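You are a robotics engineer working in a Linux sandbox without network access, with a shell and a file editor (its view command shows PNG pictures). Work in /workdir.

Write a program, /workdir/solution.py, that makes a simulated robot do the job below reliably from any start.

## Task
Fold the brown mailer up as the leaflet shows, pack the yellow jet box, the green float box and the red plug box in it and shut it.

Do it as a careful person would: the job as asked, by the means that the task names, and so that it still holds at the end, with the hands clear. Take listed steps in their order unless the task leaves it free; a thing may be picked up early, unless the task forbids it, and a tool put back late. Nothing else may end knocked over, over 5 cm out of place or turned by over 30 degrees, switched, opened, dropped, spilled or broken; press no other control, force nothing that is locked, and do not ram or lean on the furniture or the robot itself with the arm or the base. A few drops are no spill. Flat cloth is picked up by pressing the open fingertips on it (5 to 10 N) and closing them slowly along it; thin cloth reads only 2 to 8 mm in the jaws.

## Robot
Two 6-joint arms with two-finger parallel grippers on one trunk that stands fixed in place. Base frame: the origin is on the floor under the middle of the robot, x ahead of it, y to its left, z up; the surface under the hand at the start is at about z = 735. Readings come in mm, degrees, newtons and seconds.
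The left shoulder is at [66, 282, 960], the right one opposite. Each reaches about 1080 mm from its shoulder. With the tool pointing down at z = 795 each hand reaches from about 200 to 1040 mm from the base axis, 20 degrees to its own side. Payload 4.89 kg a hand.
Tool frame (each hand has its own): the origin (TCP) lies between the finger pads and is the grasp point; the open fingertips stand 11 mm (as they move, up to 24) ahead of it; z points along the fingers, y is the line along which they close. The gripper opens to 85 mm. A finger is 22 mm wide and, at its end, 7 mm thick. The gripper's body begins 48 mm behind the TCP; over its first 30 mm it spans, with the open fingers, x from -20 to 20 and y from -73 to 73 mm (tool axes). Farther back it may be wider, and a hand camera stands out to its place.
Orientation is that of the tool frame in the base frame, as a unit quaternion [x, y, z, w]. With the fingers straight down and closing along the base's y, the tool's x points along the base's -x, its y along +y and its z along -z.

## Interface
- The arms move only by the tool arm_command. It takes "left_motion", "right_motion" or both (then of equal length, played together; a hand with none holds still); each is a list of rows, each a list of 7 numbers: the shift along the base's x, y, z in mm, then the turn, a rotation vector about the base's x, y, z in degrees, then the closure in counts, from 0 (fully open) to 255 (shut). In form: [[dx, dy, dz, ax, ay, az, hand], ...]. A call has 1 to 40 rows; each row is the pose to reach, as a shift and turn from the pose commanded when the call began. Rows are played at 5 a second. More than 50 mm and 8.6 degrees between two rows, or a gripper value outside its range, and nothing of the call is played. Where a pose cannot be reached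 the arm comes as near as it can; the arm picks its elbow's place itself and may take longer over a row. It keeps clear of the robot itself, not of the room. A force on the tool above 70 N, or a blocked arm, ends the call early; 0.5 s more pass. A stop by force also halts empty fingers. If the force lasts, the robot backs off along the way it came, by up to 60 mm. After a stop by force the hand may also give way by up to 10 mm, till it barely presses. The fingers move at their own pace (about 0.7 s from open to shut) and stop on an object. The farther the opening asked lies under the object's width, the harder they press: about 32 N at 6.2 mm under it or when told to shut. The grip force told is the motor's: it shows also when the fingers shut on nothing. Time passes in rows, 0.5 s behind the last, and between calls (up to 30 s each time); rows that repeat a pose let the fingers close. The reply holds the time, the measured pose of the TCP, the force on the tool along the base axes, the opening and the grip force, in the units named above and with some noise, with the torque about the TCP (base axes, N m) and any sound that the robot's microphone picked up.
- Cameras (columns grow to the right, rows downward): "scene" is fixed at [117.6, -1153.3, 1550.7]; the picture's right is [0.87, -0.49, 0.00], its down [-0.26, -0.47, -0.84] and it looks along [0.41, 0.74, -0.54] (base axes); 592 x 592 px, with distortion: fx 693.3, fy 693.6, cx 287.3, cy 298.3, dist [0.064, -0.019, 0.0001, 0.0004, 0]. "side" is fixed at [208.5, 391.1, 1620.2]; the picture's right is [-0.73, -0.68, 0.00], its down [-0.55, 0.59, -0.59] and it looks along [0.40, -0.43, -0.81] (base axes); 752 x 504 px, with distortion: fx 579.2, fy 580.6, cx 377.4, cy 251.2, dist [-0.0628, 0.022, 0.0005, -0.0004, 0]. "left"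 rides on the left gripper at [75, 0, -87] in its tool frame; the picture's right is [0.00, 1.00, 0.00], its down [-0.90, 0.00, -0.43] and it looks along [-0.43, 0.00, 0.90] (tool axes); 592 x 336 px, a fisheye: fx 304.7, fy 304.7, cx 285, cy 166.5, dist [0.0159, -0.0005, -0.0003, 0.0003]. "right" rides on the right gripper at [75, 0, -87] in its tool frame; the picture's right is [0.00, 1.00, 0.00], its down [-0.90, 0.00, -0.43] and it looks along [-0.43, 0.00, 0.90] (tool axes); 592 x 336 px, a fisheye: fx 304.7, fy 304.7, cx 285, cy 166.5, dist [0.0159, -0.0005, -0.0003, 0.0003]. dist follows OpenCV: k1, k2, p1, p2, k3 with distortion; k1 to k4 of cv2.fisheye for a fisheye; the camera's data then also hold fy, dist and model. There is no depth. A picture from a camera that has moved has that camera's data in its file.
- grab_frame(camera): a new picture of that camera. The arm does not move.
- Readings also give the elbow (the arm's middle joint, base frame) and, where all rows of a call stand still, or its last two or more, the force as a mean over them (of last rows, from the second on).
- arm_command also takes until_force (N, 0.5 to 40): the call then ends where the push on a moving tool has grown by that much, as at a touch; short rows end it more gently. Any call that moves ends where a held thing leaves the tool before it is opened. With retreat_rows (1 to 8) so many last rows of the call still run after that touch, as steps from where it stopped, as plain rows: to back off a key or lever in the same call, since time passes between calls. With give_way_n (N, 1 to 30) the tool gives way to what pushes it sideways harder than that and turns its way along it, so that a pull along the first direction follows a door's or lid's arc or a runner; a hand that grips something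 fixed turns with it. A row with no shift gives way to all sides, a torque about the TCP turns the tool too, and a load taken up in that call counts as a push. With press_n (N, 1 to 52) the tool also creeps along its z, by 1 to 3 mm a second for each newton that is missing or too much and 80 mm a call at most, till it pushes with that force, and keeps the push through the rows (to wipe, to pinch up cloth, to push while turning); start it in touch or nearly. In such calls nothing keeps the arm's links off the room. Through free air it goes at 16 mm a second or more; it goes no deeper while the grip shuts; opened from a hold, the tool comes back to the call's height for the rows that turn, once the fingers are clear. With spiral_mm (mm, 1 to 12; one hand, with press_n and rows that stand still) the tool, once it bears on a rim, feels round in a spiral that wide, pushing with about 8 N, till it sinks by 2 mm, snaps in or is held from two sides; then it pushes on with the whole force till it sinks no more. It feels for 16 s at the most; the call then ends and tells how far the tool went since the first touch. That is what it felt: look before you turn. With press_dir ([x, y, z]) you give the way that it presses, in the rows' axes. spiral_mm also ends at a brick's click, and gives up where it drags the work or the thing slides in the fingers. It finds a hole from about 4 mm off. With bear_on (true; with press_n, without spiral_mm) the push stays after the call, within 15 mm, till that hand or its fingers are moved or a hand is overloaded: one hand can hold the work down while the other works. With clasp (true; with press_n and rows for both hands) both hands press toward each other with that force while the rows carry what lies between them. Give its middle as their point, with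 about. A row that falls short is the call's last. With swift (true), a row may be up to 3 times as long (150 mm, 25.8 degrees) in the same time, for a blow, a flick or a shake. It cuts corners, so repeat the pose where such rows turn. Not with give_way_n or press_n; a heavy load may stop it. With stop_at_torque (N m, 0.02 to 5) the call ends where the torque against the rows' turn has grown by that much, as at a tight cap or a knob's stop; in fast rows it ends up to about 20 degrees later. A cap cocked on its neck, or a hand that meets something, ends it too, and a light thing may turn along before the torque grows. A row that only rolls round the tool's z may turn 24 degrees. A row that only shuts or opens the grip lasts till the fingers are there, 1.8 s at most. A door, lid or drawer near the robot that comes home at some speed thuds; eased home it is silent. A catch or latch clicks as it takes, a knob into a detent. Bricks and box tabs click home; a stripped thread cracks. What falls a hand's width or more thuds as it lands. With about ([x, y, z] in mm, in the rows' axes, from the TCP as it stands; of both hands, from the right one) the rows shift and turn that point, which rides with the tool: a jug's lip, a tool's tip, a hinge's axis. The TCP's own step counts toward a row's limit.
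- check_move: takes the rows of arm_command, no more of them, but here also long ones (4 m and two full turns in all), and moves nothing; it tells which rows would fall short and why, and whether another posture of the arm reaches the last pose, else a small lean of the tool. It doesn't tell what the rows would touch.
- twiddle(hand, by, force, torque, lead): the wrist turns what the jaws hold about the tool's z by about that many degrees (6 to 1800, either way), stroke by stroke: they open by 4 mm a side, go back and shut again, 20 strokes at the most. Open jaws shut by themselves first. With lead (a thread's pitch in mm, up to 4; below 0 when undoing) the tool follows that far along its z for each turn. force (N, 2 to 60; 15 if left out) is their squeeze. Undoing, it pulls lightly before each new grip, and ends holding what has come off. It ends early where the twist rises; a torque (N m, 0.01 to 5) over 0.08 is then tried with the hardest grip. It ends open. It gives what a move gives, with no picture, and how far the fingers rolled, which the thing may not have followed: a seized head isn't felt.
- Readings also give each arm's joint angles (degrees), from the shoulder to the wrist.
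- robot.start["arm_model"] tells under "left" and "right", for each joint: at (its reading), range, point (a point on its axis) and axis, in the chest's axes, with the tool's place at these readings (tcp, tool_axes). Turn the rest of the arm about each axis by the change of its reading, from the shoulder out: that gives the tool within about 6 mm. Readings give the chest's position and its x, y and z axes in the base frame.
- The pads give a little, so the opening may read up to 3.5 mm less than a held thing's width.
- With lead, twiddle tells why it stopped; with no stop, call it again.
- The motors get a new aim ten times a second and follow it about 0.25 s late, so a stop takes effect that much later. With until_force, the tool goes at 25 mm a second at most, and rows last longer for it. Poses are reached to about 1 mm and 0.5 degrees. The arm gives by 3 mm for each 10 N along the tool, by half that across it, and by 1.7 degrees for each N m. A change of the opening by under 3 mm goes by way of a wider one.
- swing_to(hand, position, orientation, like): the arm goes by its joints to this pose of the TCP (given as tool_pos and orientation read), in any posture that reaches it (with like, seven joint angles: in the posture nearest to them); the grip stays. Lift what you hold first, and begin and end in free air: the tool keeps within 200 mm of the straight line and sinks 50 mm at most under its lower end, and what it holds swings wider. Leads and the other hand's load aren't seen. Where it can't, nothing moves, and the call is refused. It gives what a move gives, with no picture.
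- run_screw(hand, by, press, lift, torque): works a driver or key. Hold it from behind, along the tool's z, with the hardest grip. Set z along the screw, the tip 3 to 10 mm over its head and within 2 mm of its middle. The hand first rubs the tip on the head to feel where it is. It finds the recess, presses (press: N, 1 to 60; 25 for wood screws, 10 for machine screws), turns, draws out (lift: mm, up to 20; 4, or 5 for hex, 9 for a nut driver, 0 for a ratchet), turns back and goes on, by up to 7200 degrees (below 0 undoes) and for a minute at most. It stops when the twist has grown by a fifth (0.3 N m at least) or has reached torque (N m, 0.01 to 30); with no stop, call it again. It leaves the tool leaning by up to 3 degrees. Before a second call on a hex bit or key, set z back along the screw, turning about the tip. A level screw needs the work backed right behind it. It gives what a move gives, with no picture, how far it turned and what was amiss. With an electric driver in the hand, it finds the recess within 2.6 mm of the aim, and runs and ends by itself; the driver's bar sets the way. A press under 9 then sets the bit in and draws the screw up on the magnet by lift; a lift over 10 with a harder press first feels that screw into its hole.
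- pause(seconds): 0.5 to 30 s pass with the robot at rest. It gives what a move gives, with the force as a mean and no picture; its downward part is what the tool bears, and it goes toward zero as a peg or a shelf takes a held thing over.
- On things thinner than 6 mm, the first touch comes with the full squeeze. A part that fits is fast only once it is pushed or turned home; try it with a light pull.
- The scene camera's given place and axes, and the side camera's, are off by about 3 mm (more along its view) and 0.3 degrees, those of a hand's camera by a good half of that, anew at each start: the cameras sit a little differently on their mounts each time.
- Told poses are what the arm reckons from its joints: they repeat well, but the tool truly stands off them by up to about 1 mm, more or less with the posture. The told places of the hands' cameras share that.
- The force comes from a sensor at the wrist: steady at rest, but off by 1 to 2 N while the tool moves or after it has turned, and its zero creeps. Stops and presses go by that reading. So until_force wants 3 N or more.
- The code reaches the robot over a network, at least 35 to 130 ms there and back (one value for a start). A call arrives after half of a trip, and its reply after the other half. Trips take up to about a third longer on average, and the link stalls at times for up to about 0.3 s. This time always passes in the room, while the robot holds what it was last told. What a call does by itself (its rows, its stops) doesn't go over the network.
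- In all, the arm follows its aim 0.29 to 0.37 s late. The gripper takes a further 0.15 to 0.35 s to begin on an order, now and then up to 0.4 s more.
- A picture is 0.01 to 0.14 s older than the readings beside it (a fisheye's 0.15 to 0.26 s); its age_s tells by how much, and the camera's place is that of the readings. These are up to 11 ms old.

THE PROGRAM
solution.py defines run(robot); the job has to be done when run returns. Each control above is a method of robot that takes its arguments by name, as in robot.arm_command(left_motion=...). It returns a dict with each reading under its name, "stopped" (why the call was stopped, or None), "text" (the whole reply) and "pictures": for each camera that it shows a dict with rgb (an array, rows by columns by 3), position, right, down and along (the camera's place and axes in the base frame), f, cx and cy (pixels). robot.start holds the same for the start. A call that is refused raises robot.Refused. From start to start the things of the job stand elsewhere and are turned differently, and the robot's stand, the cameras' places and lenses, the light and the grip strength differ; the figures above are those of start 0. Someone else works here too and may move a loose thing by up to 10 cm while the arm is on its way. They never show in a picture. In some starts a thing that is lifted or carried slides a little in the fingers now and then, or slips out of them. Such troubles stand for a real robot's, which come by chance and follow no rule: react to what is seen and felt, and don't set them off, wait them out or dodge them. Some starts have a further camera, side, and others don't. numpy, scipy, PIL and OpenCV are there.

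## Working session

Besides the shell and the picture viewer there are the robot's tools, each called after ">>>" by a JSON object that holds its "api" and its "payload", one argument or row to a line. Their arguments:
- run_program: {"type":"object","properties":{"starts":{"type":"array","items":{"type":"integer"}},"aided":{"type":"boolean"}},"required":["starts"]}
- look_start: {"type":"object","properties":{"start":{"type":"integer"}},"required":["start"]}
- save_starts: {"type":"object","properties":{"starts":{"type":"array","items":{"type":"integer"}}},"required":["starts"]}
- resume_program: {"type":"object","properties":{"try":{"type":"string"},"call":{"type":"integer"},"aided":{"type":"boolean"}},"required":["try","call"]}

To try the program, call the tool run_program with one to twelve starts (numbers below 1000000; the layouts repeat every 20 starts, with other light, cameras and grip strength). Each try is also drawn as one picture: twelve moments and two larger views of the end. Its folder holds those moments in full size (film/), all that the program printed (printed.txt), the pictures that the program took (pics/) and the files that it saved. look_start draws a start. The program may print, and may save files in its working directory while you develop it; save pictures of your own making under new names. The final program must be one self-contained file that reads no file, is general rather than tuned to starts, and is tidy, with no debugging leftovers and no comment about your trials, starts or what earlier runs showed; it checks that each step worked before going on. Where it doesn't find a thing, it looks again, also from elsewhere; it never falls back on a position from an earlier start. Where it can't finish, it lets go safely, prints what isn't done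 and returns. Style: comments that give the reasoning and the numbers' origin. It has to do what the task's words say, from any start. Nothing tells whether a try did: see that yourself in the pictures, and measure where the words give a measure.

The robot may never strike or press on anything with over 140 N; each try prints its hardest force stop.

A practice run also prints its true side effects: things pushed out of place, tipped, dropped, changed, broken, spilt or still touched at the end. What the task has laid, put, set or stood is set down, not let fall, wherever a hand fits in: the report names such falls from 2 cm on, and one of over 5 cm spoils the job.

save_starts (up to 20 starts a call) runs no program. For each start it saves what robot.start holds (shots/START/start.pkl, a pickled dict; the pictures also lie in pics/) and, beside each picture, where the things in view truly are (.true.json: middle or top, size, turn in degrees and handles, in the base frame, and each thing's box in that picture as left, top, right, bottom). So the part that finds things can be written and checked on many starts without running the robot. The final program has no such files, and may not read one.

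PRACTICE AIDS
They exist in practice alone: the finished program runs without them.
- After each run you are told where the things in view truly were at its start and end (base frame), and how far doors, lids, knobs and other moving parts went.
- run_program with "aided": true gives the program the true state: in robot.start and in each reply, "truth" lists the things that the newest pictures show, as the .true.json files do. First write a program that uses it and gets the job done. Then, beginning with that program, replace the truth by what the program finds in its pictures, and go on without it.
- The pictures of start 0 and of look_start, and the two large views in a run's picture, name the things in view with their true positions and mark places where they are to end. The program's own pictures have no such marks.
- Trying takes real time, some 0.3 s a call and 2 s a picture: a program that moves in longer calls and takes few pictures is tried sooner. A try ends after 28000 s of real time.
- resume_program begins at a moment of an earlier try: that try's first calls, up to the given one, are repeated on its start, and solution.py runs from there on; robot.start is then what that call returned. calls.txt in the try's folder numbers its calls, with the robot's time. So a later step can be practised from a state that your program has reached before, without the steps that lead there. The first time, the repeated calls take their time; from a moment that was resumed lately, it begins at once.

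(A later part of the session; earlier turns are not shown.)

```bash
cd /workdir; ls; ls dev runs; cat dev/lib1.py
```

```text
cam.py
dev
dry.py
kin.py
last.sh
mont.py
pics
runs
shots
solution.py
start0
t1.py
v
dev:
e1.py
e2.py
e3.py
e4.py
e5.py
e6.py
e7.py
e8.py
geo.py
lib0.py
lib1.py
steps.py

runs:
002_start0
003_start14
004_start0
005_start0
006_start0
006_start4
007_start4
008_start4
009_start14
010_start14
011_start14
012_start14
013_start14
014_start14
015_start14
016_start14
017_start14
018_start14
019_start14
020_start14
021_start14
022_start14
023_start14
import numpy as np, cv2, pickle, time, re
T0=time.time(); DIG=0; ABORT=10; RESUME=None
from scipy.spatial.transform import Rotation as Rot
L,Rt='left','right'
def unit(v):
    v=np.asarray(v,float); return v/np.linalg.norm(v)
def sin(a): return np.sin(np.radians(a))
def cos(a): return np.cos(np.radians(a))
def rot(ax,deg): return Rot.from_rotvec(unit(ax)*deg,degrees=True).as_matrix()
U,V,W=np.eye(3)
DOWN=np.diag([-1.,1,-1])
def frame(z,x):
    z=unit(z); x=unit(np.asarray(x,float)-z*np.dot(x,z))
    return np.stack([x,np.cross(z,x),z],1)
SH={'front wall':'F','back wall':'B','lid':'Lid','tuck flap':'T'}
for s_ in('left','right'):
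    for a_,b_ in(('front ear','fe'),('back ear','be'),('outer wall','o'),('wall top','t'),('inner wall','i'),('lid wing','w')): SH[s_+' '+a_]=s_[0].upper()+b_
class Bot:
    def __init__(s,robot):
        s.r=robot; s.last=robot.start; s.c={}; s.f=open('log.txt','w'); s.n=0
        for h in(L,Rt):
            s.c[h]=(None,None,float(np.clip(round(255*(1-s.last[h+'_opening']/85.)),0,255))); s.sync(h)
        s.O=np.zeros(3); s.A=np.eye(3); s.hist={}
        if RESUME:
            s.n=RESUME[1]; s.hist={k:v for k,v in pickle.load(open(f'/workdir/runs/{RESUME[0]}/state.pkl','rb')).items() if k<=s.n}
            s.c,s.O,s.A=s.hist[max(s.hist)]; s.c=dict(s.c)
    def true_frame(s):
        t=[t for t in s.last['truth'] if t['name']=='brown mailer'][0]
        s.O=np.array([*t['centre'][:2],735.]); s.A=rot(W,t['yaw']+90)
    def meas(s,h): return np.array(s.last[h+'_tool_pos']),Rot.from_quat(s.last[h+'_orientation']).as_matrix()
    def sync(s,h): s.c[h]=(*s.meas(h),s.c[h][2])
    def pose(s,p,R,g=255,at=(0,0,24),**ang):
        R=s.A@R; return (s.O+s.A@np.asarray(p,float)-R@np.asarray(at,float),R,g)
    def say(s,*a): print(*a,file=s.f,flush=True)
    def log(s,tag,hs=()):
        o=s.last; t=f"{s.n} {tag} t={o.get('t')}/{time.time()-T0:.0f}"
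        for h in hs:
            p,R=s.meas(h); f=np.array(o.get(h+'_mean force',o[h+'_wrist_force']))
            t+=f" | {h[0]} tip{np.round(s.A.T@(p+R[:,2]*24-s.O),1).tolist()} e{np.round(s.A.T@(p-s.c[h][0]),1).tolist()} F{np.round(s.A.T@f,1).tolist()} o{o[h+'_opening']}".replace(', ',',')
        if o['stopped']: t+=' STOP:'+str(o['stopped'])[:60]
        for ln in o['text'].split('\n'):
            if not ln.startswith(('t:','left_','right_','chest','stopped','stops so far','left joints allow','right joints allow')): t+=' TXT:'+ln[:150]
        s.say(t,s.angles(o)); s.hist[s.n]=(dict(s.c),s.O,s.A); pickle.dump(s.hist,open('state.pkl','wb'))
        if ABORT and(getattr(s,'off',0)>ABORT or o['stopped']): s.pic('scene'); s.pic(L); s.pic(Rt); raise SystemExit(0)
    def angles(s,o):
        a={SH[x['name'][13:]]:x['now'] for x in o.get('truth',[]) if 'now' in x}
        m=[(x['centre'],x['yaw'],x['tilt']) for x in o.get('truth',[]) if x['name']=='brown mailer']
        old=s.__dict__.setdefault('old',{}); ch={k:v for k,v in sorted(a.items()) if abs(v-old.get(k,0))>0.8}; old.update(ch)
        t=' '.join(f'{k}={v:.{DIG}f}' for k,v in ch.items())
        if m and m!=old.get('m'):
            old['m']=m; t+=' '+str(m).replace('.0','').replace(' ',''); s.off=np.linalg.norm(np.array(m[0][0][:2])-s.O[:2])
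        return t
    def pic(s,c):
        o=s.r.grab_frame(camera=c); s.n+=1; s.say(s.n,'pic',c,s.angles(o)); return o['pictures'][c]
    def go(s,way,v=40,w=8,hold=0,tag='',**kw):
        way={h:(x if isinstance(x,list) else [x]) for h,x in way.items()}
        m=max(len(x) for x in way.values()); rows={h:[] for h in way}; cur=dict(s.c)
        for i in range(m):
            seg={}; n=1
            for h,x in way.items():
                wp=x[min(i,len(x)-1)]; p,R,g=wp[:3]; vv=wp[3] if len(wp)>3 else v; p0,R0,g0=cur[h]
                rv=Rot.from_matrix(R@R0.T).as_rotvec(); seg[h]=(p0,R0,g0,p-p0,rv,g); cur[h]=(p,R,g)
                n=max(n,int(np.ceil(np.linalg.norm(p-p0)/vv)),int(np.ceil(np.degrees(np.linalg.norm(rv))/w)))
            for h,(p0,R0,g0,d,rv,g) in seg.items():
                rows[h]+=[(p0+d*k/n,Rot.from_rotvec(rv*k/n).as_matrix()@R0,g) for k in range(1,n+1)]
        for h in rows: rows[h]+=[rows[h][-1]]*hold
        N=len(rows[h])
        i=0; tries=0
        while i<N:
            args={h+'_motion':[[*map(float,p-s.c[h][0]),*map(float,Rot.from_matrix(R@s.c[h][1].T).as_rotvec(degrees=True)),float(g)] for p,R,g in r[i:i+40]] for h,r in rows.items()}
            s.last=s.r.arm_command(**args,**kw); s.n+=1; why=s.last['stopped']
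            for h,r in rows.items(): s.c[h]=r[i:i+40][-1]
            if why and 'left the tool' in why and tries<4:
                s.last['stopped']=None; tries+=1
                for h in(L,Rt): rows.setdefault(h,[s.c[h]]*N); s.sync(h)
                s.log(tag+'(left)',list(way)); i+=int(re.search(r'row (\d+)',why).group(1))-1; continue
            s.log(tag,list(way)); i+=40
            if why or 'press_n' in kw or 'give_way_n' in kw:
                for h in((L,Rt) if why else rows): s.sync(h)
            if why: break
        return s.last
    def shift(s,h,d,g=None):
        p,R,g0=s.c[h]; return (p+s.A@np.asarray(d,float),R,g0 if g is None else g)
    def pause(s,t,hs=()):
        s.last=s.r.pause(seconds=t); s.n+=1; s.log('pause',hs)
def tool(side=0,fwd=0,yaw=0): return rot(V,-fwd)@rot(U,-side)@rot(W,yaw)@DOWN
def counts(o): return float(np.clip(255*(1-o/85),0,255))
def tipz(o): return np.sqrt(57.5**2-(o/2-5.6)**2)-33.2
lerp=np.interp
```

```bash
cd /workdir; cat dev/steps.py; cat dev/e6.py dev/e7.py dev/e8.py; cat dev/geo.py
```

```text
SG={L:1,Rt:-1}; OTHER={L:Rt,Rt:L}
def reach(R,n): return 11*abs(n@R[:,0])+7*abs(n@R[:,1])
def land(b,p,R,g=255,at=(0,0,24),deep=12):
    p=np.array(p,float)+W*(3+(reach(R,W) if g==255 else 11*abs(R[2,0])))
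    return [b.pose(p+W*14,R,g,at),b.pose(p+W*4,R,g,at)+(6,),b.pose(p-W*deep,R,g,at)+(4,)]
def base_hold(b,h,u,v,side=35,fwd=0,high=None):
    s=SG[h]; R=tool(s*side,fwd)
    return ([b.pose([u,s*v,high],R)] if high else [])+land(b,[u,s*v,0],R)
def front_hold(b,h,via=()):
    s=SG[h]; R=tool(s*8,0,-s*90); P=lambda w,g: b.pose([-54,s*50,w],R,g)
    b.go({h:[*via,P(95,counts(30)),P(42,counts(30))+(20,)]},tag='fh')
    b.go({h:P(42,255)},tag='fh')
    b.go({h:P(38,255)},v=2,tag='fh')
def front_free(b,h):
    b.go({h:b.shift(h,[0,0,4])},tag='ff')
    b.go({h:b.shift(h,[0,0,0],counts(30))},tag='ff')
    b.go({h:b.shift(h,[0,0,50])},tag='ff')
def wing_hold(b,h):
    s=SG[h]; R=tool(s*25,0,-s*90); k=(counts(65),(0,0,tipz(65)))
    return [b.pose([0,s*172,50],R,*k)]+land(b,[0,s*172,0],R,*k)
def low_hold(b,h): return base_hold(b,h,-24,35,25,42,60)
def wall_pt(k,a,r,v,off=1.5): return np.array([k*(54+r*cos(a)+off*sin(a)),v,1.5+r*sin(a)-off*cos(a)])
def front_arc(b,a,r=None,dn=0):
    r=r or lerp(a,[-10,60],[60,54])
    return b.pose(wall_pt(-1,a,r,lerp(a,[90,120],[25,0]))-dn*W,tool(lerp(a,[20,100],[0,8]),lerp(a,[60,130],[25,10])),at=(-11,0,24),F=max(a,0))
def front_wall(b):
    at=(-11,0,24)
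    b.go({L:[b.pose([-135,50,100],tool(0,25),at=at),b.pose([-128,25,-12],tool(0,25),at=at),front_arc(b,-14,62)],Rt:[b.shift(Rt,[0,0,25])]+base_hold(b,Rt,10,35,high=40)},tag='fpre')
    b.go({L:[front_arc(b,a) for a in range(0,91,10)]},hold=3,tag='front')
    b.go({L:[front_arc(b,a) for a in range(80,29,-10)]},tag='frel')
def front_over(b,top=157):
    b.go({L:[b.pose([20,190,100],tool(30)),b.pose([-110,80,100],tool(10,20)),front_arc(b,25,75),front_arc(b,25)]},tag='fpre')
    b.go({L:[front_arc(b,a) for a in range(35,136,10)]},tag='fover')
    for t in(148,top): b.go({L:[front_arc(b,a,dn=(a-132)*.35) for a in(t-8,t-4,t)]},hold=3,tag='fover')
    b.pause(3,[L])
    b.go({L:[front_arc(b,a,56) for a in range(top-5,69,-10)]},tag='frel')
def back_wall(b):
    o=50
    def pad(u,w,fwd=0,o=o,v=0,**k): return b.pose([u,v,w],tool(0,fwd,-90),counts(o),(0,o/2,tipz(o)),**k)
    def edge(a,r,dn=0,fwd=-7): return pad(223.5+r*cos(a)+1.4*sin(a),1.5+r*sin(a)-1.4*cos(a)-dn,fwd,T=a)
    b.go({L:[pad(290,60,-7),pad(288,8,-7),edge(0,65)],Rt:low_hold(b,Rt)},tag='tpre')
    b.go({L:edge(0,54.5)},v=3,tag='tedge')
    for a0 in(0,25): b.go({L:[edge(a,54.5) for a in range(a0+5,a0+26,5)]},tag='tlift')
    b.go({L:[edge(a,56) for a in(42,34,26)]+[edge(20,58),edge(18,66)]},tag='tset')
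    b.go({L:[pad(286,6,T=20),pad(277,6)]+[edge(a,56,lerp(a,[20,90],[15,24]),0) for a in range(30,91,10)]},tag='tup')
    def held(a,r=167.5,**k):
        t=lerp(a,[0,90,140],[90,90,125]); R=tool(0,t-90,-90)
        return b.pose([54+r*cos(a)+33*cos(t),0,1.5+r*sin(a)+33*sin(t)],R,**{'B':a,'T':t-a,**k})
    b.go({L:[pad(225,34.5,o=x) for x in(38,26,14)]+[held(0,169.5)]},hold=3,tag='tpinch')
    for a0 in(0,45,90): b.go({L:[held(a,lerp(a,[0,90],[169.5,167.5])) for a in np.arange(a0+7.5,a0+46,7.5)]},tag='braise')
    b.pause(4,[L,Rt])
    b.go({L:[held(a,168.5) for a in range(127,76,-7)]},tag='bdown')
    b.go({L:b.shift(L,[0,0,0],counts(50))},hold=4,tag='bopen')
    b.go({L:b.shift(L,[0,0,40])},tag='bopen')
def back_over(b,top=157):
    def behind(a,r=54,dn=0):
        R=tool(lerp(a,[92,120],[48,12]),lerp(a,[65,95,115,146],[-38,-30,-24,0])); n=np.array([sin(a),0,-cos(a)])
        return b.pose(wall_pt(1,a,r,lerp(a,[90,122],[66,0]),1.5+reach(R,n))-dn*W,R,B=max(a,70))
    b.go({L:[b.pose([-125,50,80],tool(10,20),F=45),b.pose([20,190,100],tool(30)),b.pose([125,175,70],tool(48,-30)),behind(45,65)],Rt:[b.shift(Rt,[0,0,20]),b.pose([0,-150,40],tool(-35,5))]+wing_hold(b,Rt)},tag='opre')
    b.go({L:[behind(a) for a in range(62,135,6)]},v=20,tag='bover')
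    for t in(148,top): b.go({L:[behind(a,dn=(a-132)*.35) for a in(t-8,t-4,t)]},hold=3,tag='bover')
    b.pause(3,[L])
    b.go({L:[behind(a) for a in range(top-5,69,-9)]},v=20,tag='brel')
    b.go({L:[b.pose([125,90,55],tool(48,-30),B=90),b.pose([120,170,60],tool(40,-20))]},tag='brel')
def ear(b,h,k):
    s=SG[h]; nm=h[0].upper()+('be' if k>0 else 'fe')
    def sweep(psi,r=38,w=14,gap=0):
        d=np.array([-k*sin(psi),s*cos(psi),0]); n=np.array([k*cos(psi),s*sin(psi),0])
        R=tool(s*lerp(psi,[-40,0,60,130],[35,52,52,30]),lerp(psi,[-50,20,110],[-30,0,16])) if k>0 else tool(s*lerp(psi,[-50,30],[5,32]),lerp(psi,[-20,60,140],[18,8,0]))
        return b.pose(np.array([k*54,s*85.2,w])+r*d+(1.5+reach(R,n)+gap)*n,R,**{nm:max(psi,-37) if not gap else(-37 if psi<45 else 90),'B':90,'F':90})
    R=sweep(-50)[1]
    b.go({h:[b.pose([k*118,s*150,60],b.A.T@R),b.pose([k*116,s*100,18],b.A.T@R),sweep(-50,40,14,2)]},tag=nm+'pre')
    b.go({h:[sweep(a) for a in range(-32,161,16)]},hold=10,tag=nm)
    b.go({h:[sweep(a) for a in(140,120,100)]+[sweep(85,gap=3),sweep(80,w=30,gap=25),b.pose([k*20,s*170,60],tool(s*35))]},tag=nm+'rel')
def side_wall(b,h):
    s=SG[h]; N=h[0].upper()
    def tip(v,w,side,o=0,y=None,**k): return b.pose([-2,s*v,w],tool(s*side),counts(o),(0,s*(-o/2-7 if y is None else y),tipz(o)),**{N+a[0]:x for a,x in k.items()})
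    def arc(a,r): return tip(156.6+r*cos(a)+2.2*sin(a),1.5+r*sin(a)-2.2*cos(a),0,t=a/2,i=a/2)
    b.go({h:[tip(232,40,0),tip(229,8,0),arc(0,72)]},tag=N+'spre')
    b.go({h:arc(0,61.5)},v=3,tag=N+'sedge')
    for a0 in(0,30): b.go({h:[arc(a,61.5) for a in range(a0+6,a0+31,6)]},tag=N+'slift')
    b.go({h:[arc(a,63) for a in(52,44,36,28)]+[arc(22,66),arc(20,76)]},tag=N+'sset')
    b.go({h:[tip(228,12,30),tip(214,11,40),tip(202,22,42)]+[tip(v,w,sd,o,out=a,t=l/2,i=l/2) for v,w,sd,o,a,l in[(192,40,45,0,7,33),(180,57,48,0,15,40),(165,73,50,15,25,45),(147,86,52,30,35,50)]]},tag=N+'sraise')
    b.go({h:[tip(v,w,sd,o,out=a,t=l/2,i=l/2) for v,w,sd,o,a,l in[(129,95,54,45,45,52),(110,100,55,60,55,55),(92,101,55,62,65,55)]]},tag=N+'sraise')
    def wrap(w,side,o,l): return tip(90.2,w,side,o,o/2,out=90,t=l/2,i=l/2)
    b.go({h:[wrap(42,55,62,55)]},v=12,tag=N+'sraise')
    b.go({h:[wrap(50,30,52,75),wrap(52,10,42,100)]},w=6,tag=N+'sroll')
    b.go({h:[wrap(42,3,38,120),wrap(36,0,32,135)]},v=5,w=4,tag=N+'sroll')
    b.go({h:[wrap(32,0,24,150),wrap(30,0,18,160)]},hold=2,tag=N+'sroll')
    p=wrap(30,0,10,180)
    b.go({h:(p[0],p[1],255)},hold=4,tag=N+'sclick')
def run(robot):
    b=Bot(robot); b.true_frame()
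    b.go({L:b.pose([150,20,260],tool(0,0,0),0)},hold=1)
    b.pic(L)
    back_wall(b)
    b.go({L:b.pose([-60,100,230],tool(0,0,0))},tag='tr')
    b.pic(L)
    front_wall(b)
RESUME=('019_start14',34)
def run(robot):
    b=Bot(robot); b.true_frame()
    b.go({L:[b.pose([-115,20,60],tool(5,18)),b.pose([-110,190,90],tool(15)),b.pose([60,200,90],tool(30))],Rt:b.shift(Rt,[0,0,40],counts(75))},v=25,tag='tr')
    front_hold(b,Rt,[b.pose([-40,-170,100],tool(-15,0,90),counts(75))])
    b.pic(L); b.pause(.5); b.true_frame()
    ear(b,L,1); ear(b,L,-1)
    front_free(b,Rt)
    b.go({Rt:b.pose([10,-210,100],tool(-25))},tag='tr')
    front_hold(b,L,[b.pose([-30,150,100],tool(20))])
    b.pic(Rt)
    ear(b,Rt,1); ear(b,Rt,-1)
    for h in(Rt,L):
        b.go({h:b.pose([10,SG[h]*210,110],tool(SG[h]*10))},tag='tr')
        if h==L: front_hold(b,Rt)
        b.pic(h); b.pause(.5); b.true_frame()
        side_wall(b,h)
        b.go({h:b.shift(h,[0,0,-6])},v=2,hold=3,tag='dn')
        b.go({h:b.shift(h,[0,0,6])},tag='up')
        b.go({h:b.shift(h,[0,0,0],counts(40))},tag='open')
        b.go({h:b.shift(h,[0,0,70])},tag='up')
        b.pic(h)
        front_free(b,OTHER[h])
RESUME=('020_start14',74)
def run(robot):
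    b=Bot(robot); b.pic(Rt); h=Rt; s=-1
    def P(w,fwd,o=10.5,v=85): return b.pose([-20,s*v,w],tool(0,fwd),counts(o),(15,0,-48))
    b.go({h:P(100,0)},v=4,hold=4,tag='cl')
    b.go({h:P(85,30)},v=4,w=5,tag='tilt')
    for w in(74,70,66,62,58):
        b.go({h:P(w,30)},v=2,hold=3,tag=str(w))
    b.pause(3,[Rt]); b.pic('scene')
    b.go({h:P(72,30)},v=4,tag='up')
    b.go({h:P(72,30,30)},hold=5,tag='open')
    b.pic(Rt)
# name: (parent, hinge point, hinge axis, outline in the flat blank)
def blank_panels():
    P={'base':(None,(0,0),(1,0),[(-54,-88.2),(54,-88.2),(54,88.2),(-54,88.2)]),
       'F':('base',(-54,0),(0,1),[(-54,-85.2),(-54,85.2),(-119.2,85.2),(-119.2,-85.2)]),
       'B':('base',(54,0),(0,-1),[(54,-85.2),(119,-85.2),(119,85.2),(54,85.2)]),
       'Lid':('B',(119,0),(0,-1),[(119,-77.3),(223.5,-77.3),(223.5,77.3),(119,77.3)]),
       'T':('Lid',(223.5,0),(0,-1),[(223.5,-72.5),(258,-72.5),(275,-65),(282.3,-48),(282.3,48),(275,65),(258,72.5),(223.5,72.5)])}
    for n,s in(('L',1),('R',-1)):
        m=lambda pts,k=1:[(k*u,s*v) for u,v in pts]
        ear=[(57.3,85.2),(117,85.2),(115.5,110),(101.4,134.7),(61,134.7),(57.3,131)]
        P[n+'fe']=('F',(0,s*85.2),(s,0),m(ear,-1)); P[n+'be']=('B',(0,s*85.2),(s,0),m(ear))
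        P[n+'o']=('base',(0,s*88.2),(s,0),m([(-55.3,88.2),(55.3,88.2),(55.3,153.2),(-55.3,153.2)]))
        P[n+'t']=(n+'o',(0,s*153.2),(s,0),m([(-51,153.2),(51,153.2),(51,160),(-51,160)]))
        P[n+'i']=(n+'t',(0,s*160),(s,0),m([(-51,160),(51,160),(48,223),(-48,223)]))
        P[n+'w']=('Lid',(0,s*77.3),(s,0),m([(122,77.3),(217,77.3),(197.5,133),(166,133),(150,122),(136,110),(129,99.5),(124,89)]))
    return P
PAN=blank_panels()
def fold(ang):
    T={}
    for n,(par,h,ax,_) in PAN.items():
        if par is None: T[n]=(np.eye(3),np.zeros(3)); continue
        R=rot([*ax,0],ang.get(n,0)); c=np.array([*h,1.5]); Rp,tp=T[par]
        T[n]=(Rp@R,tp+Rp@(c-R@c))
    return T
```

```bash
cd /workdir; cat kin.py dry.py cam.py mont.py last.sh
```

```text
import numpy as np, pickle, cv2
from scipy.spatial.transform import Rotation as Rot
from scipy.spatial import cKDTree
exec(open('dev/lib1.py').read()); exec(open('dev/geo.py').read())
AM=pickle.load(open('shots/0/start.pkl','rb'))['arm_model']; J=[0,1,3,4,5,6]; CH=np.array([0,0,960.])
def rodr(a,t):
    K=np.array([[0,-a[2],a[1]],[a[2],0,-a[0]],[-a[1],a[0],0]]); return np.eye(3)+np.sin(t)*K+(1-np.cos(t))*K@K
def fk(h,q):
    m=AM[h]; R=np.eye(3); t=np.zeros(3); P=[];A=[]
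    for k,j in enumerate(J):
        a=unit(m['axis'][j]); c=np.array(m['point'][j]); P.append(R@c+t+CH); A.append(R@a)
        r=rodr(a,np.radians(q[k]-m['at'][j])); t=t+R@(c-r@c); R=R@r
    return R@m['tcp']+t+CH,R@np.array(m['tool_axes']).T,np.array(P),np.array(A)
def ik(h,p,R,q):
    q=np.array(q,float); lim=np.array(AM[h]['range'])[J]
    for i in range(40):
        p1,R1,P,A=fk(h,q); e=np.r_[p-p1,200*Rot.from_matrix(R@R1.T).as_rotvec()]
        if np.linalg.norm(e)<.2: break
        Jm=np.vstack([np.cross(A,p1-P).T,200*A.T])
        d=np.degrees(np.linalg.solve(Jm.T@Jm+25*np.eye(6),Jm.T@e)); d*=min(1,15/abs(d).max())
        q=np.clip(q+d,lim[:,0],lim[:,1])
    return q,np.linalg.norm(e)
def Q0(h): return np.array(AM[h]['at'])[J]
def hand_parts(g):
    o=42.6*max(0,1-g/255*1.0); sy=o-5.6; sz=np.sqrt(57.5**2-sy**2); dy=o-42.6; dz=sz-44
    a=np.arctan2(37,44)-np.arctan2(sy,sz); dr=np.array([30.6+31.5*np.cos(a)+4.1*np.sin(a),54.9+31.5*np.sin(a)-4.1*np.cos(a)])
    parts=[]
    def prism(n,pts,hx): parts.append((n,np.array([[x,y,z-138.4] for x in(-hx,hx) for y,z in pts])))
    for s in(1,-1):
        f=lambda pts:[(s*(y+dy),z+dz) for y,z in pts]
        prism('tip',f([(42.6,149.4),(49.6,149.4),(51,135),(42.6,135)]),11)
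        prism('pad',f([(42.6,135),(51,135),(57,118),(57,112),(42.6,112)]),11)
        prism('fol',f([(45,112),(58,116),(74,100),(70,93),(45,100)]),13.5)
        prism('link',f([(45,109),(53,110),(56,101)])+[(s*19,57),(s*8,66)],19.5)
        prism('coup',f([(74,100),(62,98)])+[(s*(dr[0]-6),dr[1]-3),(s*30,50),(s*(dr[0]+6),dr[1]-4),(s*(dr[0]+6),dr[1]+3)],13.5)
    def cyl(n,r0,z0,r1,z1): parts.append((n,np.array([[r*cos(a),r*sin(a),z] for r,z in((r0,z0),(r1,z1)) for a in range(0,360,30)])))
    cyl('body',38,-142,40,-90); prism('body',[(-40,48),(40,48),(25,75),(-25,75)],31); cyl('wrist',42,-290,42,-142)
    c=np.array([75,0,-87.]); al=np.array([-.43,0,.9]); dn=np.array([.9,0,.43])
    parts.append(('cam',np.array([c+al*k+dn*i+V*j for k in(0,-25) for i,j in((-21,-21),(-21,21),(21,21),(21,-21))])))
    return parts
def samp(P,step=4):
    n=len(P)//2; out=[]
    for i in range(n):
        a,b,c,d=P[i],P[(i+1)%n],P[n+i],P[n+(i+1)%n]
        s=np.linspace(0,1,int(np.linalg.norm(b-a)/step)+2)[:,None,None]; t=np.linspace(0,1,int(np.linalg.norm(c-a)/step)+2)[None,:,None]
        out.append(((a*(1-s)+b*s)*(1-t)+(c*(1-s)+d*s)*t).reshape(-1,3))
    return np.vstack(out)
_hc={}
def hand_pts(g):
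    g=int(g)
    if g not in _hc:
        ps=[(n,samp(P,7 if n=='wrist' else 2.5)) for n,P in hand_parts(g)]
        _hc[g]=(np.vstack([p for _,p in ps]),np.concatenate([[n]*len(p) for n,p in ps]))
    return _hc[g]
def panel_dist(pts,n,T):
    R,t=T[n]; q=(pts-t)@R; poly=np.array(PAN[n][3],float); c=poly.mean(0)
    e=np.roll(poly,-1,0)-poly; nn=np.stack([e[:,1],-e[:,0]],1); nn/=np.linalg.norm(nn,axis=1)[:,None]; nn*=np.sign(((poly-c)*nn).sum(1))[:,None]
    d=np.maximum((q[:,:2]@nn.T-(poly*nn).sum(1)).max(1),0)
    return np.hypot(d,np.maximum(abs(q[:,2]-1.5)-1.5,0))
def arm_caps(h,q):
    p,R,P,A=fk(h,q); s=1 if h=='left' else -1; y=A[1]*s
    w2=P[5]-R[:,2]*100
    return [(P[1],P[2]-y*131,58),(P[2],P[3],44),(P[3]+y*10,P[4],42),(P[4]-A[4]*s*15,w2,42),(w2-R[:,2]*15,P[5]+R[:,2]*30,42),(P[0]-W*160,P[0],62)]
def cap_pts(c): return np.vstack([np.linspace(a,b,12) for a,b,r in c]),np.repeat([r for a,b,r in c],12)
class Check:
    def __init__(s,O,yaw=0):
        s.O=np.array(O,float); s.A=rot(W,yaw); s.q={h:Q0(h) for h in(L,Rt)}; s.c={}; s.ims=[]
    pose=Bot.pose
    def at(s,poses,ang,tag='',draw=False,thr=8,quiet=False):
        s.c.update(poses); T=fold(ang); txt=tag; HP={}; C={}
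        for h,(p,R,g) in s.c.items():
            p0,R0,_,_=fk(h,s.q[h]); rv=Rot.from_matrix(R@R0.T).as_rotvec(); n=int(max(np.linalg.norm(p-p0)/60,np.linalg.norm(rv)/.3))+1
            for k in range(1,n+1): s.q[h],e=ik(h,p0+(p-p0)*k/n,Rot.from_rotvec(rv*k/n).as_matrix()@R0,s.q[h])
            pts,nm=hand_pts(g); HP[h]=pts@R.T+p; b=(HP[h]-s.O)@s.A; C[h]=cap_pts(arm_caps(h,s.q[h]))
            txt+=f' |{h[0]}'+(f' q{s.q[h].round().astype(int).tolist()}'.replace(', ',',') if h in poses and not quiet else '')+(f' SHORT{e:.0f}' if e>1 else '')
            for n in PAN:
                d=panel_dist(b,n,T); m=nm!='tip'; i=np.argmin(np.where(m,d,1e9))
                if d[~m].min()<3: txt+=f' {n}*{d[~m].min():.0f}'
                if d[i]<thr: txt+=f' {n}:{nm[i]}{d[i]:.0f}'
            m=nm!='tip'
            if b[m,2].min()<thr: txt+=f' table{b[m,2].min():.0f}'
            z=(C[h][0][12:60,2]-C[h][1][12:60]).min()-735
            if z<40: txt+=f' armlow{z:.0f}'
        if len(HP)==2:
            al={h:(np.vstack([HP[h][::5],C[h][0]]),np.r_[np.zeros(len(HP[h][::5])),C[h][1]]) for h in HP}
            d=cKDTree(HP[L][::3]).query(al[Rt][0])[0]-al[Rt][1]
            d2=np.linalg.norm(C[L][0][:,None]-al[Rt][0][None],axis=2)-C[L][1][:,None]-al[Rt][1][None]
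            d=min(d.min(),d2.min())
            if d<50: txt+=f' HH{d:.0f}'
        print(txt)
        if draw: s.ims.append(s.draw(T,tag))
    def draw(s,T,tag):
        out=[]
        for ex,ey in(((0,-1,0),(0,0,1)),((-1,0,0),(0,0,1)),((0,-1,0),(1,0,0))):
            ex=np.array(ex,float);ey=np.array(ey,float); ez=np.cross(ex,ey); im=np.full((300,330,3),255,np.uint8); items=[]
            for n in PAN: R,t=T[n]; items.append((np.array([[u,v,w] for u,v in PAN[n][3] for w in(0,3)])@R.T+t,(120,190,230)))
            for h,(p,R,g) in s.c.items():
                for n,P in hand_parts(g): items.append(((P@R.T+p-s.O)@s.A,(230,150,150) if h==L else(150,210,150)))
            for P,c in sorted(items,key=lambda x:(x[0]@ez).mean()):
                q=cv2.convexHull(np.stack([165+.7*P@ex,(270 if ey[2] else 190)-.7*P@ey],1).astype(np.float32)); q=(q*8).astype(np.int32)
                o=im.copy(); cv2.fillPoly(o,[q],c,16,3); im=cv2.addWeighted(o,.55,im,.45,0); cv2.polylines(im,[q],True,(60,60,60),1,16,3)
            cv2.putText(im,tag,(3,14),0,.5,(0,0,200)); out.append(im)
        return np.vstack(out)
    def save(s,f='v/a.png'): cv2.imwrite(f,np.hstack(s.ims))
import sys
from kin import *
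import kin
class P(tuple): pass
O=[float(x) for x in sys.argv[2].split(',')]; DRAW=sys.argv[3].split(',') if len(sys.argv)>3 else []; ONLY=sys.argv[4].split(',') if len(sys.argv)>4 else None
class Bot(Check):
    def __init__(s,r):
        Check.__init__(s,[*O,735]); s.ang={}; s.c={h:(*fk(h,Q0(h))[:2],0) for h in(L,Rt)}; global B; B=s; s.last={'text':''}
    def true_frame(s): pass
    def pic(s,*a): pass
    pause=say=log=pic
    shift=kin.Bot.shift
    def pose(s,p,R,g=255,at=(0,0,24),**ang):
        x=P(kin.Bot.pose(s,p,R,g,at)); x.ang=ang; return x
    def go(s,way,tag='',**k):
        way={h:(x if isinstance(x,list) else [x]) for h,x in way.items()}; n=max(map(len,way.values()))
        for i in range(n):
            ps={h:x[min(i,len(x)-1)] for h,x in way.items()}
            for x in ps.values(): s.ang.update(getattr(x,'ang',{}))
            import io,contextlib
            with contextlib.redirect_stdout(io.StringIO()) as f: s.at({h:x[:3] for h,x in ps.items()},s.ang,f'{tag}.{i}',f'{tag}.{i}' in DRAW,quiet=i not in(0,n-1),thr=5)
            if ONLY is None or any(tag.startswith(o) for o in ONLY): print(f.getvalue(),end='')
exec(open(sys.argv[1]).read()); run(None)
if B.ims: B.save()
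import numpy as np, cv2, json
def project(p, P):
    P=np.asarray(P,float); sh=P.shape[:-1]; P=P.reshape(-1,3)
    R=np.array([p['right'],p['down'],p['along']],float)
    q=(P-np.array(p['position']))@R.T
    d=np.array(p['dist'],float)
    if p['model']=='fisheye':
        r=np.hypot(q[:,0],q[:,1]); th=np.arctan2(r,q[:,2])
        td=th*(1+d[0]*th**2+d[1]*th**4+d[2]*th**6+d[3]*th**8)
        s=td/np.maximum(r,1e-9); x=q[:,0]*s; y=q[:,1]*s
    else:
        z=np.maximum(q[:,2],1e-3); a=q[:,0]/z; b=q[:,1]/z; r2=np.minimum(a*a+b*b,1.5)
        k=1+d[0]*r2+d[1]*r2**2+d[4]*r2**3
        x=a*k+2*d[2]*a*b+d[3]*(r2+2*a*a); y=b*k+d[2]*(r2+2*b*b)+2*d[3]*a*b
    return np.stack([p['f']*x+p['cx'],p['fy']*y+p['cy']],-1).reshape(*sh,2)
def ortho(p,x0,x1,y0,y1,z,s=1.0):
    # rows: x decreasing, cols: y decreasing
    xs=np.arange(x1,x0,-s); ys=np.arange(y1,y0,-s)
    X,Y=np.meshgrid(xs,ys,indexing='ij')
    uv=project(p,np.stack([X,Y,np.full_like(X,z,dtype=float)],-1)).astype(np.float32)
    return cv2.remap(p['rgb'],uv[...,0],uv[...,1],cv2.INTER_CUBIC)
def load(path):
    p=json.load(open(path.replace('.png','.json')))
    p['rgb']=cv2.imread(path)[...,::-1].copy()
    return p
import cv2,numpy as np,glob,sys
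# mont.py run scale cols pattern...
d=sorted(glob.glob(f'runs/{sys.argv[1]}*'))[-1]; sc=float(sys.argv[2]); nc=int(sys.argv[3])
fs=[f for p in sys.argv[4:] for f in sorted(glob.glob(f'{d}/pics/{p}.png')) if '/000_' not in f]
ims=[]
for f in fs:
    im=cv2.resize(cv2.imread(f),None,fx=sc,fy=sc,interpolation=cv2.INTER_AREA if sc<1 else cv2.INTER_CUBIC); cv2.putText(im,f.split('/')[-1][:-4],(3,14),0,.5,(0,255,255)); ims.append(im)
rows=[]
for i in range(0,len(ims),nc):
    r=ims[i:i+nc]; H=max(x.shape[0] for x in r); rows.append(np.hstack([np.pad(x,((0,H-x.shape[0]),(0,0),(0,0))) for x in r]))
Wd=max(r.shape[1] for r in rows); cv2.imwrite('v/a.png',np.vstack([np.pad(r,((0,0),(0,Wd-r.shape[1]),(0,0))) for r in rows]))
d=$(ls -d runs/* | tail -1); echo $d; cut -c1-${1:-230} $d/log.txt
```

```bash
cd /workdir; cut -c1-260 runs/020_start14/log.txt | tail -22; echo; cut -c1-260 runs/021_start14/log.txt; echo; cut -c1-260 runs/022_start14/log.txt; echo; cut -c1-260 runs/023_start14/log.txt
```

```text
57 Rberel t=140.6/232 | r tip[19.2,-170.1,60.2] e[-0.8,-0.1,0.1] F[-0.8,0.6,-0.9] o0.0 Rbe=85 [([515,84,737],-91,0)]
58 Rfepre t=143.0/238 | r tip[-95.2,-98.5,14.5] e[-0.4,0.4,0.5] F[-1.2,0.7,-0.3] o0.0 
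59 Rfe t=148.3/253 | r tip[-27.5,-54.3,14.1] e[0.4,-0.0,0.0] F[0.3,-0.9,-0.4] o0.0 Rfe=159
60 Rferel t=150.4/259 | r tip[-20.5,-169.7,60.6] e[-0.5,0.3,0.5] F[-0.1,0.5,-1.1] o0.0 Rfe=88
61 tr t=152.0/262 | r tip[9.7,-210.4,110.2] e[-0.3,-0.4,0.2] F[-0.9,-0.0,-0.6] o0.0 
62 pic right 
63 pause t=153.2/267 
64 Rspre t=154.7/270 | r tip[-1.8,-235.3,-0.4] e[0.1,0.3,0.3] F[-0.3,-1.0,1.5] o0.0  [([516,84,737],-91,0)]
65 Rsedge t=156.3/273 | r tip[-1.7,-227.5,-0.2] e[0.3,-2.2,0.5] F[0.4,-7.8,0.9] o0.0  [([515,85,737],-91,0)]
66 Rslift t=158.0/279 | r tip[-1.7,-220.1,30.4] e[0.2,-1.9,0.0] F[1.0,-6.3,1.2] o0.0 Ri=14 Rt=14
67 Rslift t=159.7/283 | r tip[-1.6,-197.6,55.0] e[0.3,-1.2,1.3] F[0.5,-5.5,4.4] o0.0 Ri=42 Rt=17
68 Rsset t=161.6/288 | r tip[-2.3,-235.4,25.7] e[-0.4,0.4,0.2] F[-0.4,0.5,-0.7] o0.0 Ri=18 Rt=5
69 Rsraise t=164.5/296 | r tip[-2.2,-160.3,68.7] e[-0.3,-0.1,0.4] F[-1.2,-1.4,-1.0] o30.0 Ri=32 Ro=39 Rt=13 [([516,84,737],-91,0)]
70 Rsraise t=165.9/300 | r tip[-2.4,-109.7,66.9] e[-0.4,-0.5,0.2] F[-1.6,-0.8,-0.4] o61.9 Rbe=87 Ri=30 Ro=74 Rt=12
71 Rsraise t=167.4/304 | r tip[-1.7,-68.3,64.7] e[0.2,-0.6,0.5] F[-0.3,-1.8,0.0] o61.9 Rbe=90 Rfe=90 Ri=38 Ro=90 Rt=18 [([516,84,736],-91,0)]
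72 Rsroll t=170.6/311 | r tip[-2.1,-69.2,55.5] e[-0.1,-0.1,1.6] F[0.0,-0.4,1.4] o41.5 Ri=78 Rt=31 [([516,85,736],-91,0)]
73 Rsroll t=172.9/316 | r tip[-2.4,-73.7,36.2] e[-0.3,0.4,0.8] F[-1.2,0.6,1.7] o31.9 Ri=112 Ro=89
74 Rsroll t=175.2/321 | r tip[-2.1,-82.3,30.7] e[-0.1,-1.0,0.5] F[-0.4,0.7,0.8] o14.9 Ri=129 Ro=90 Rt=40 [([515,84,737],-91,0)]
75 Rsclick t=176.1/324 | r tip[-1.2,-82.3,30.6] e[0.7,3.1,0.3] F[-0.3,-4.9,-0.6] o12.5 STOP:stopped in row 2 (right hand): the held thing left the tool; Ri=128 Rt=45 [([516,85,737],-91,0)]
76 pic scene Rt=46
77 pic left Ri=127 Rt=48
78 pic right Rt=50

75 pic right B=85 F=90 Lbe=86 Lfe=87 Rbe=90 Rfe=90 Ri=129 Ro=90 Rt=41 [([515,84,736],-91,0)]
76 cl t=177.5/199 | r tip[-2.2,-85.7,30.1] e[-0.2,-0.4,-0.1] F[-0.6,1.3,1.6] o9.1 Ri=122 Rt=57 [([515,83,736],-91,0)]
77 dn t=179.2/203 | r tip[-2.2,-85.7,30.1] e[-0.2,-0.4,2.9] F[-1.7,-1.3,7.0] o9.1 Rt=58
78 dn t=180.9/207 | r tip[-2.2,-85.7,30.0] e[-0.2,-0.4,5.8] F[-3.5,-2.6,14.1] o9.1 Ri=121
79 dn t=182.6/211 | r tip[-2.1,-85.7,30.0] e[-0.1,-0.3,8.8] F[-5.4,-3.7,21.5] o9.1 Rt=59
80 pause t=186.2/219 | r tip[-1.9,-85.5,29.9] e[-0.0,-0.2,8.7] F[-4.6,-3.7,21.4] o9.1 Ri=120
81 up t=187.2/223 | r tip[-2.0,-85.5,29.9] e[-0.1,-0.2,-0.3] F[0.4,1.3,0.5] o9.1  [([515,84,737],-91,0)]
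82 open t=189.5/228 | r tip[-2.3,-84.7,30.4] e[-0.3,0.4,0.2] F[-0.4,1.0,0.7] o30.0 Ri=113 Ro=89 Rt=49 [([515,83,737],-91,0)]
83 pic right 

72 pic right B=85 F=90 Lbe=86 Lfe=87 Rbe=90 Rfe=90 Ri=38 Ro=90 Rt=18 [([516,84,736],-91,0)]
73 (50, 48, 48) t=169.4/178 | r tip[-1.8,-72.4,67.0] e[0.2,-0.3,0.9] F[-0.5,-0.5,1.0] o48.5 Ri=44 Rt=19
74 (56, 40, 34) t=172.4/184 | r tip[-1.8,-76.5,67.5] e[0.1,0.1,1.2] F[-0.5,0.1,1.7] o34.8 Ri=54 Rt=21
75 (60, 20, 22)(left) t=174.2/190 | r tip[-1.8,-78.9,66.7] e[0.0,0.0,0.0] F[-0.6,-0.6,2.5] o22.1 Ri=76
76 (60, 20, 22) t=175.7/194 | r tip[-1.9,-80.2,64.5] e[0.1,-0.5,0.6] F[-0.6,0.1,3.6] o22.1 Ri=85
77 pic right 
78 (56, 5, 19) t=178.1/202 | r tip[-1.7,-80.7,57.6] e[0.2,-0.0,0.6] F[-0.2,-0.6,3.0] o19.7 Ri=114 Ro=90
79 (45, 0, 19) t=180.2/207 | r tip[-1.5,-80.3,44.9] e[0.5,0.4,-0.3] F[-0.1,-1.2,3.1] o19.7 Ri=133 Rt=18
80 (30, 0, 15)(left) t=182.2/212 | r tip[-1.2,-81.6,34.5] e[0.0,0.0,0.0] F[-1.1,0.4,11.7] o29.5 Ri=126 Rt=28 [([515,83,737],-91,0)]
81 (30, 0, 15) t=183.5/215 | r tip[-1.4,-82.5,31.6] e[0.4,0.2,1.3] F[0.5,1.8,4.3] o16.8 Ri=130 Ro=90 Rt=36 [([515,83,736],-91,0)]
82 (30, 0, 11) t=185.8/221 | r tip[-2.1,-85.0,29.7] e[-0.1,-0.2,-0.6] F[-0.4,3.7,1.6] o12.5 Ri=124 Rt=50 [([515,83,737],-91,0)]
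83 dn(left) t=189.6/228 | r tip[-2.5,-85.0,14.6] e[0.0,0.0,0.0] F[0.2,0.8,4.7] o12.0 Ri=122 Rt=54
84 dn(left) t=190.4/230 | r tip[-2.4,-85.0,14.5] e[0.0,0.0,0.0] F[-0.5,-0.0,-0.5] o12.0 
85 dn t=191.3/232 | r tip[-2.6,-84.9,14.8] e[-0.5,-0.3,-0.5] F[-0.9,-0.8,-2.3] o12.0 
86 pause t=194.9/237 | r tip[-2.5,-84.8,14.9] e[-0.4,-0.2,-0.4] F[-1.0,-0.7,-2.1] o12.0 
87 open t=196.8/242 | r tip[-2.1,-78.5,15.6] e[-0.0,-0.3,0.7] F[-0.8,-1.5,0.3] o24.5 Ri=118 Ro=90 Rt=45
88 pic right  [([515,83,736],-91,0)]

75 pic right B=85 F=90 Lbe=86 Lfe=87 Rfe=90 Ri=129 Ro=90 Rt=41 [([515,84,736],-91,0)]
76 cl t=177.3/13 | r tip[-3.9,-84.8,29.2] e[1.0,0.1,1.2] F[2.9,2.9,3.4] o12.0 Ri=124 Rt=51 [([514,83,736],-92,0)]
77 tilt(left) t=178.8/17 | r tip[8.6,-84.2,28.1] e[0.0,0.0,0.0] F[1.7,-1.4,-0.5] o11.5 Ri=122 Rt=53 [([516,83,737],-91,0)]
```

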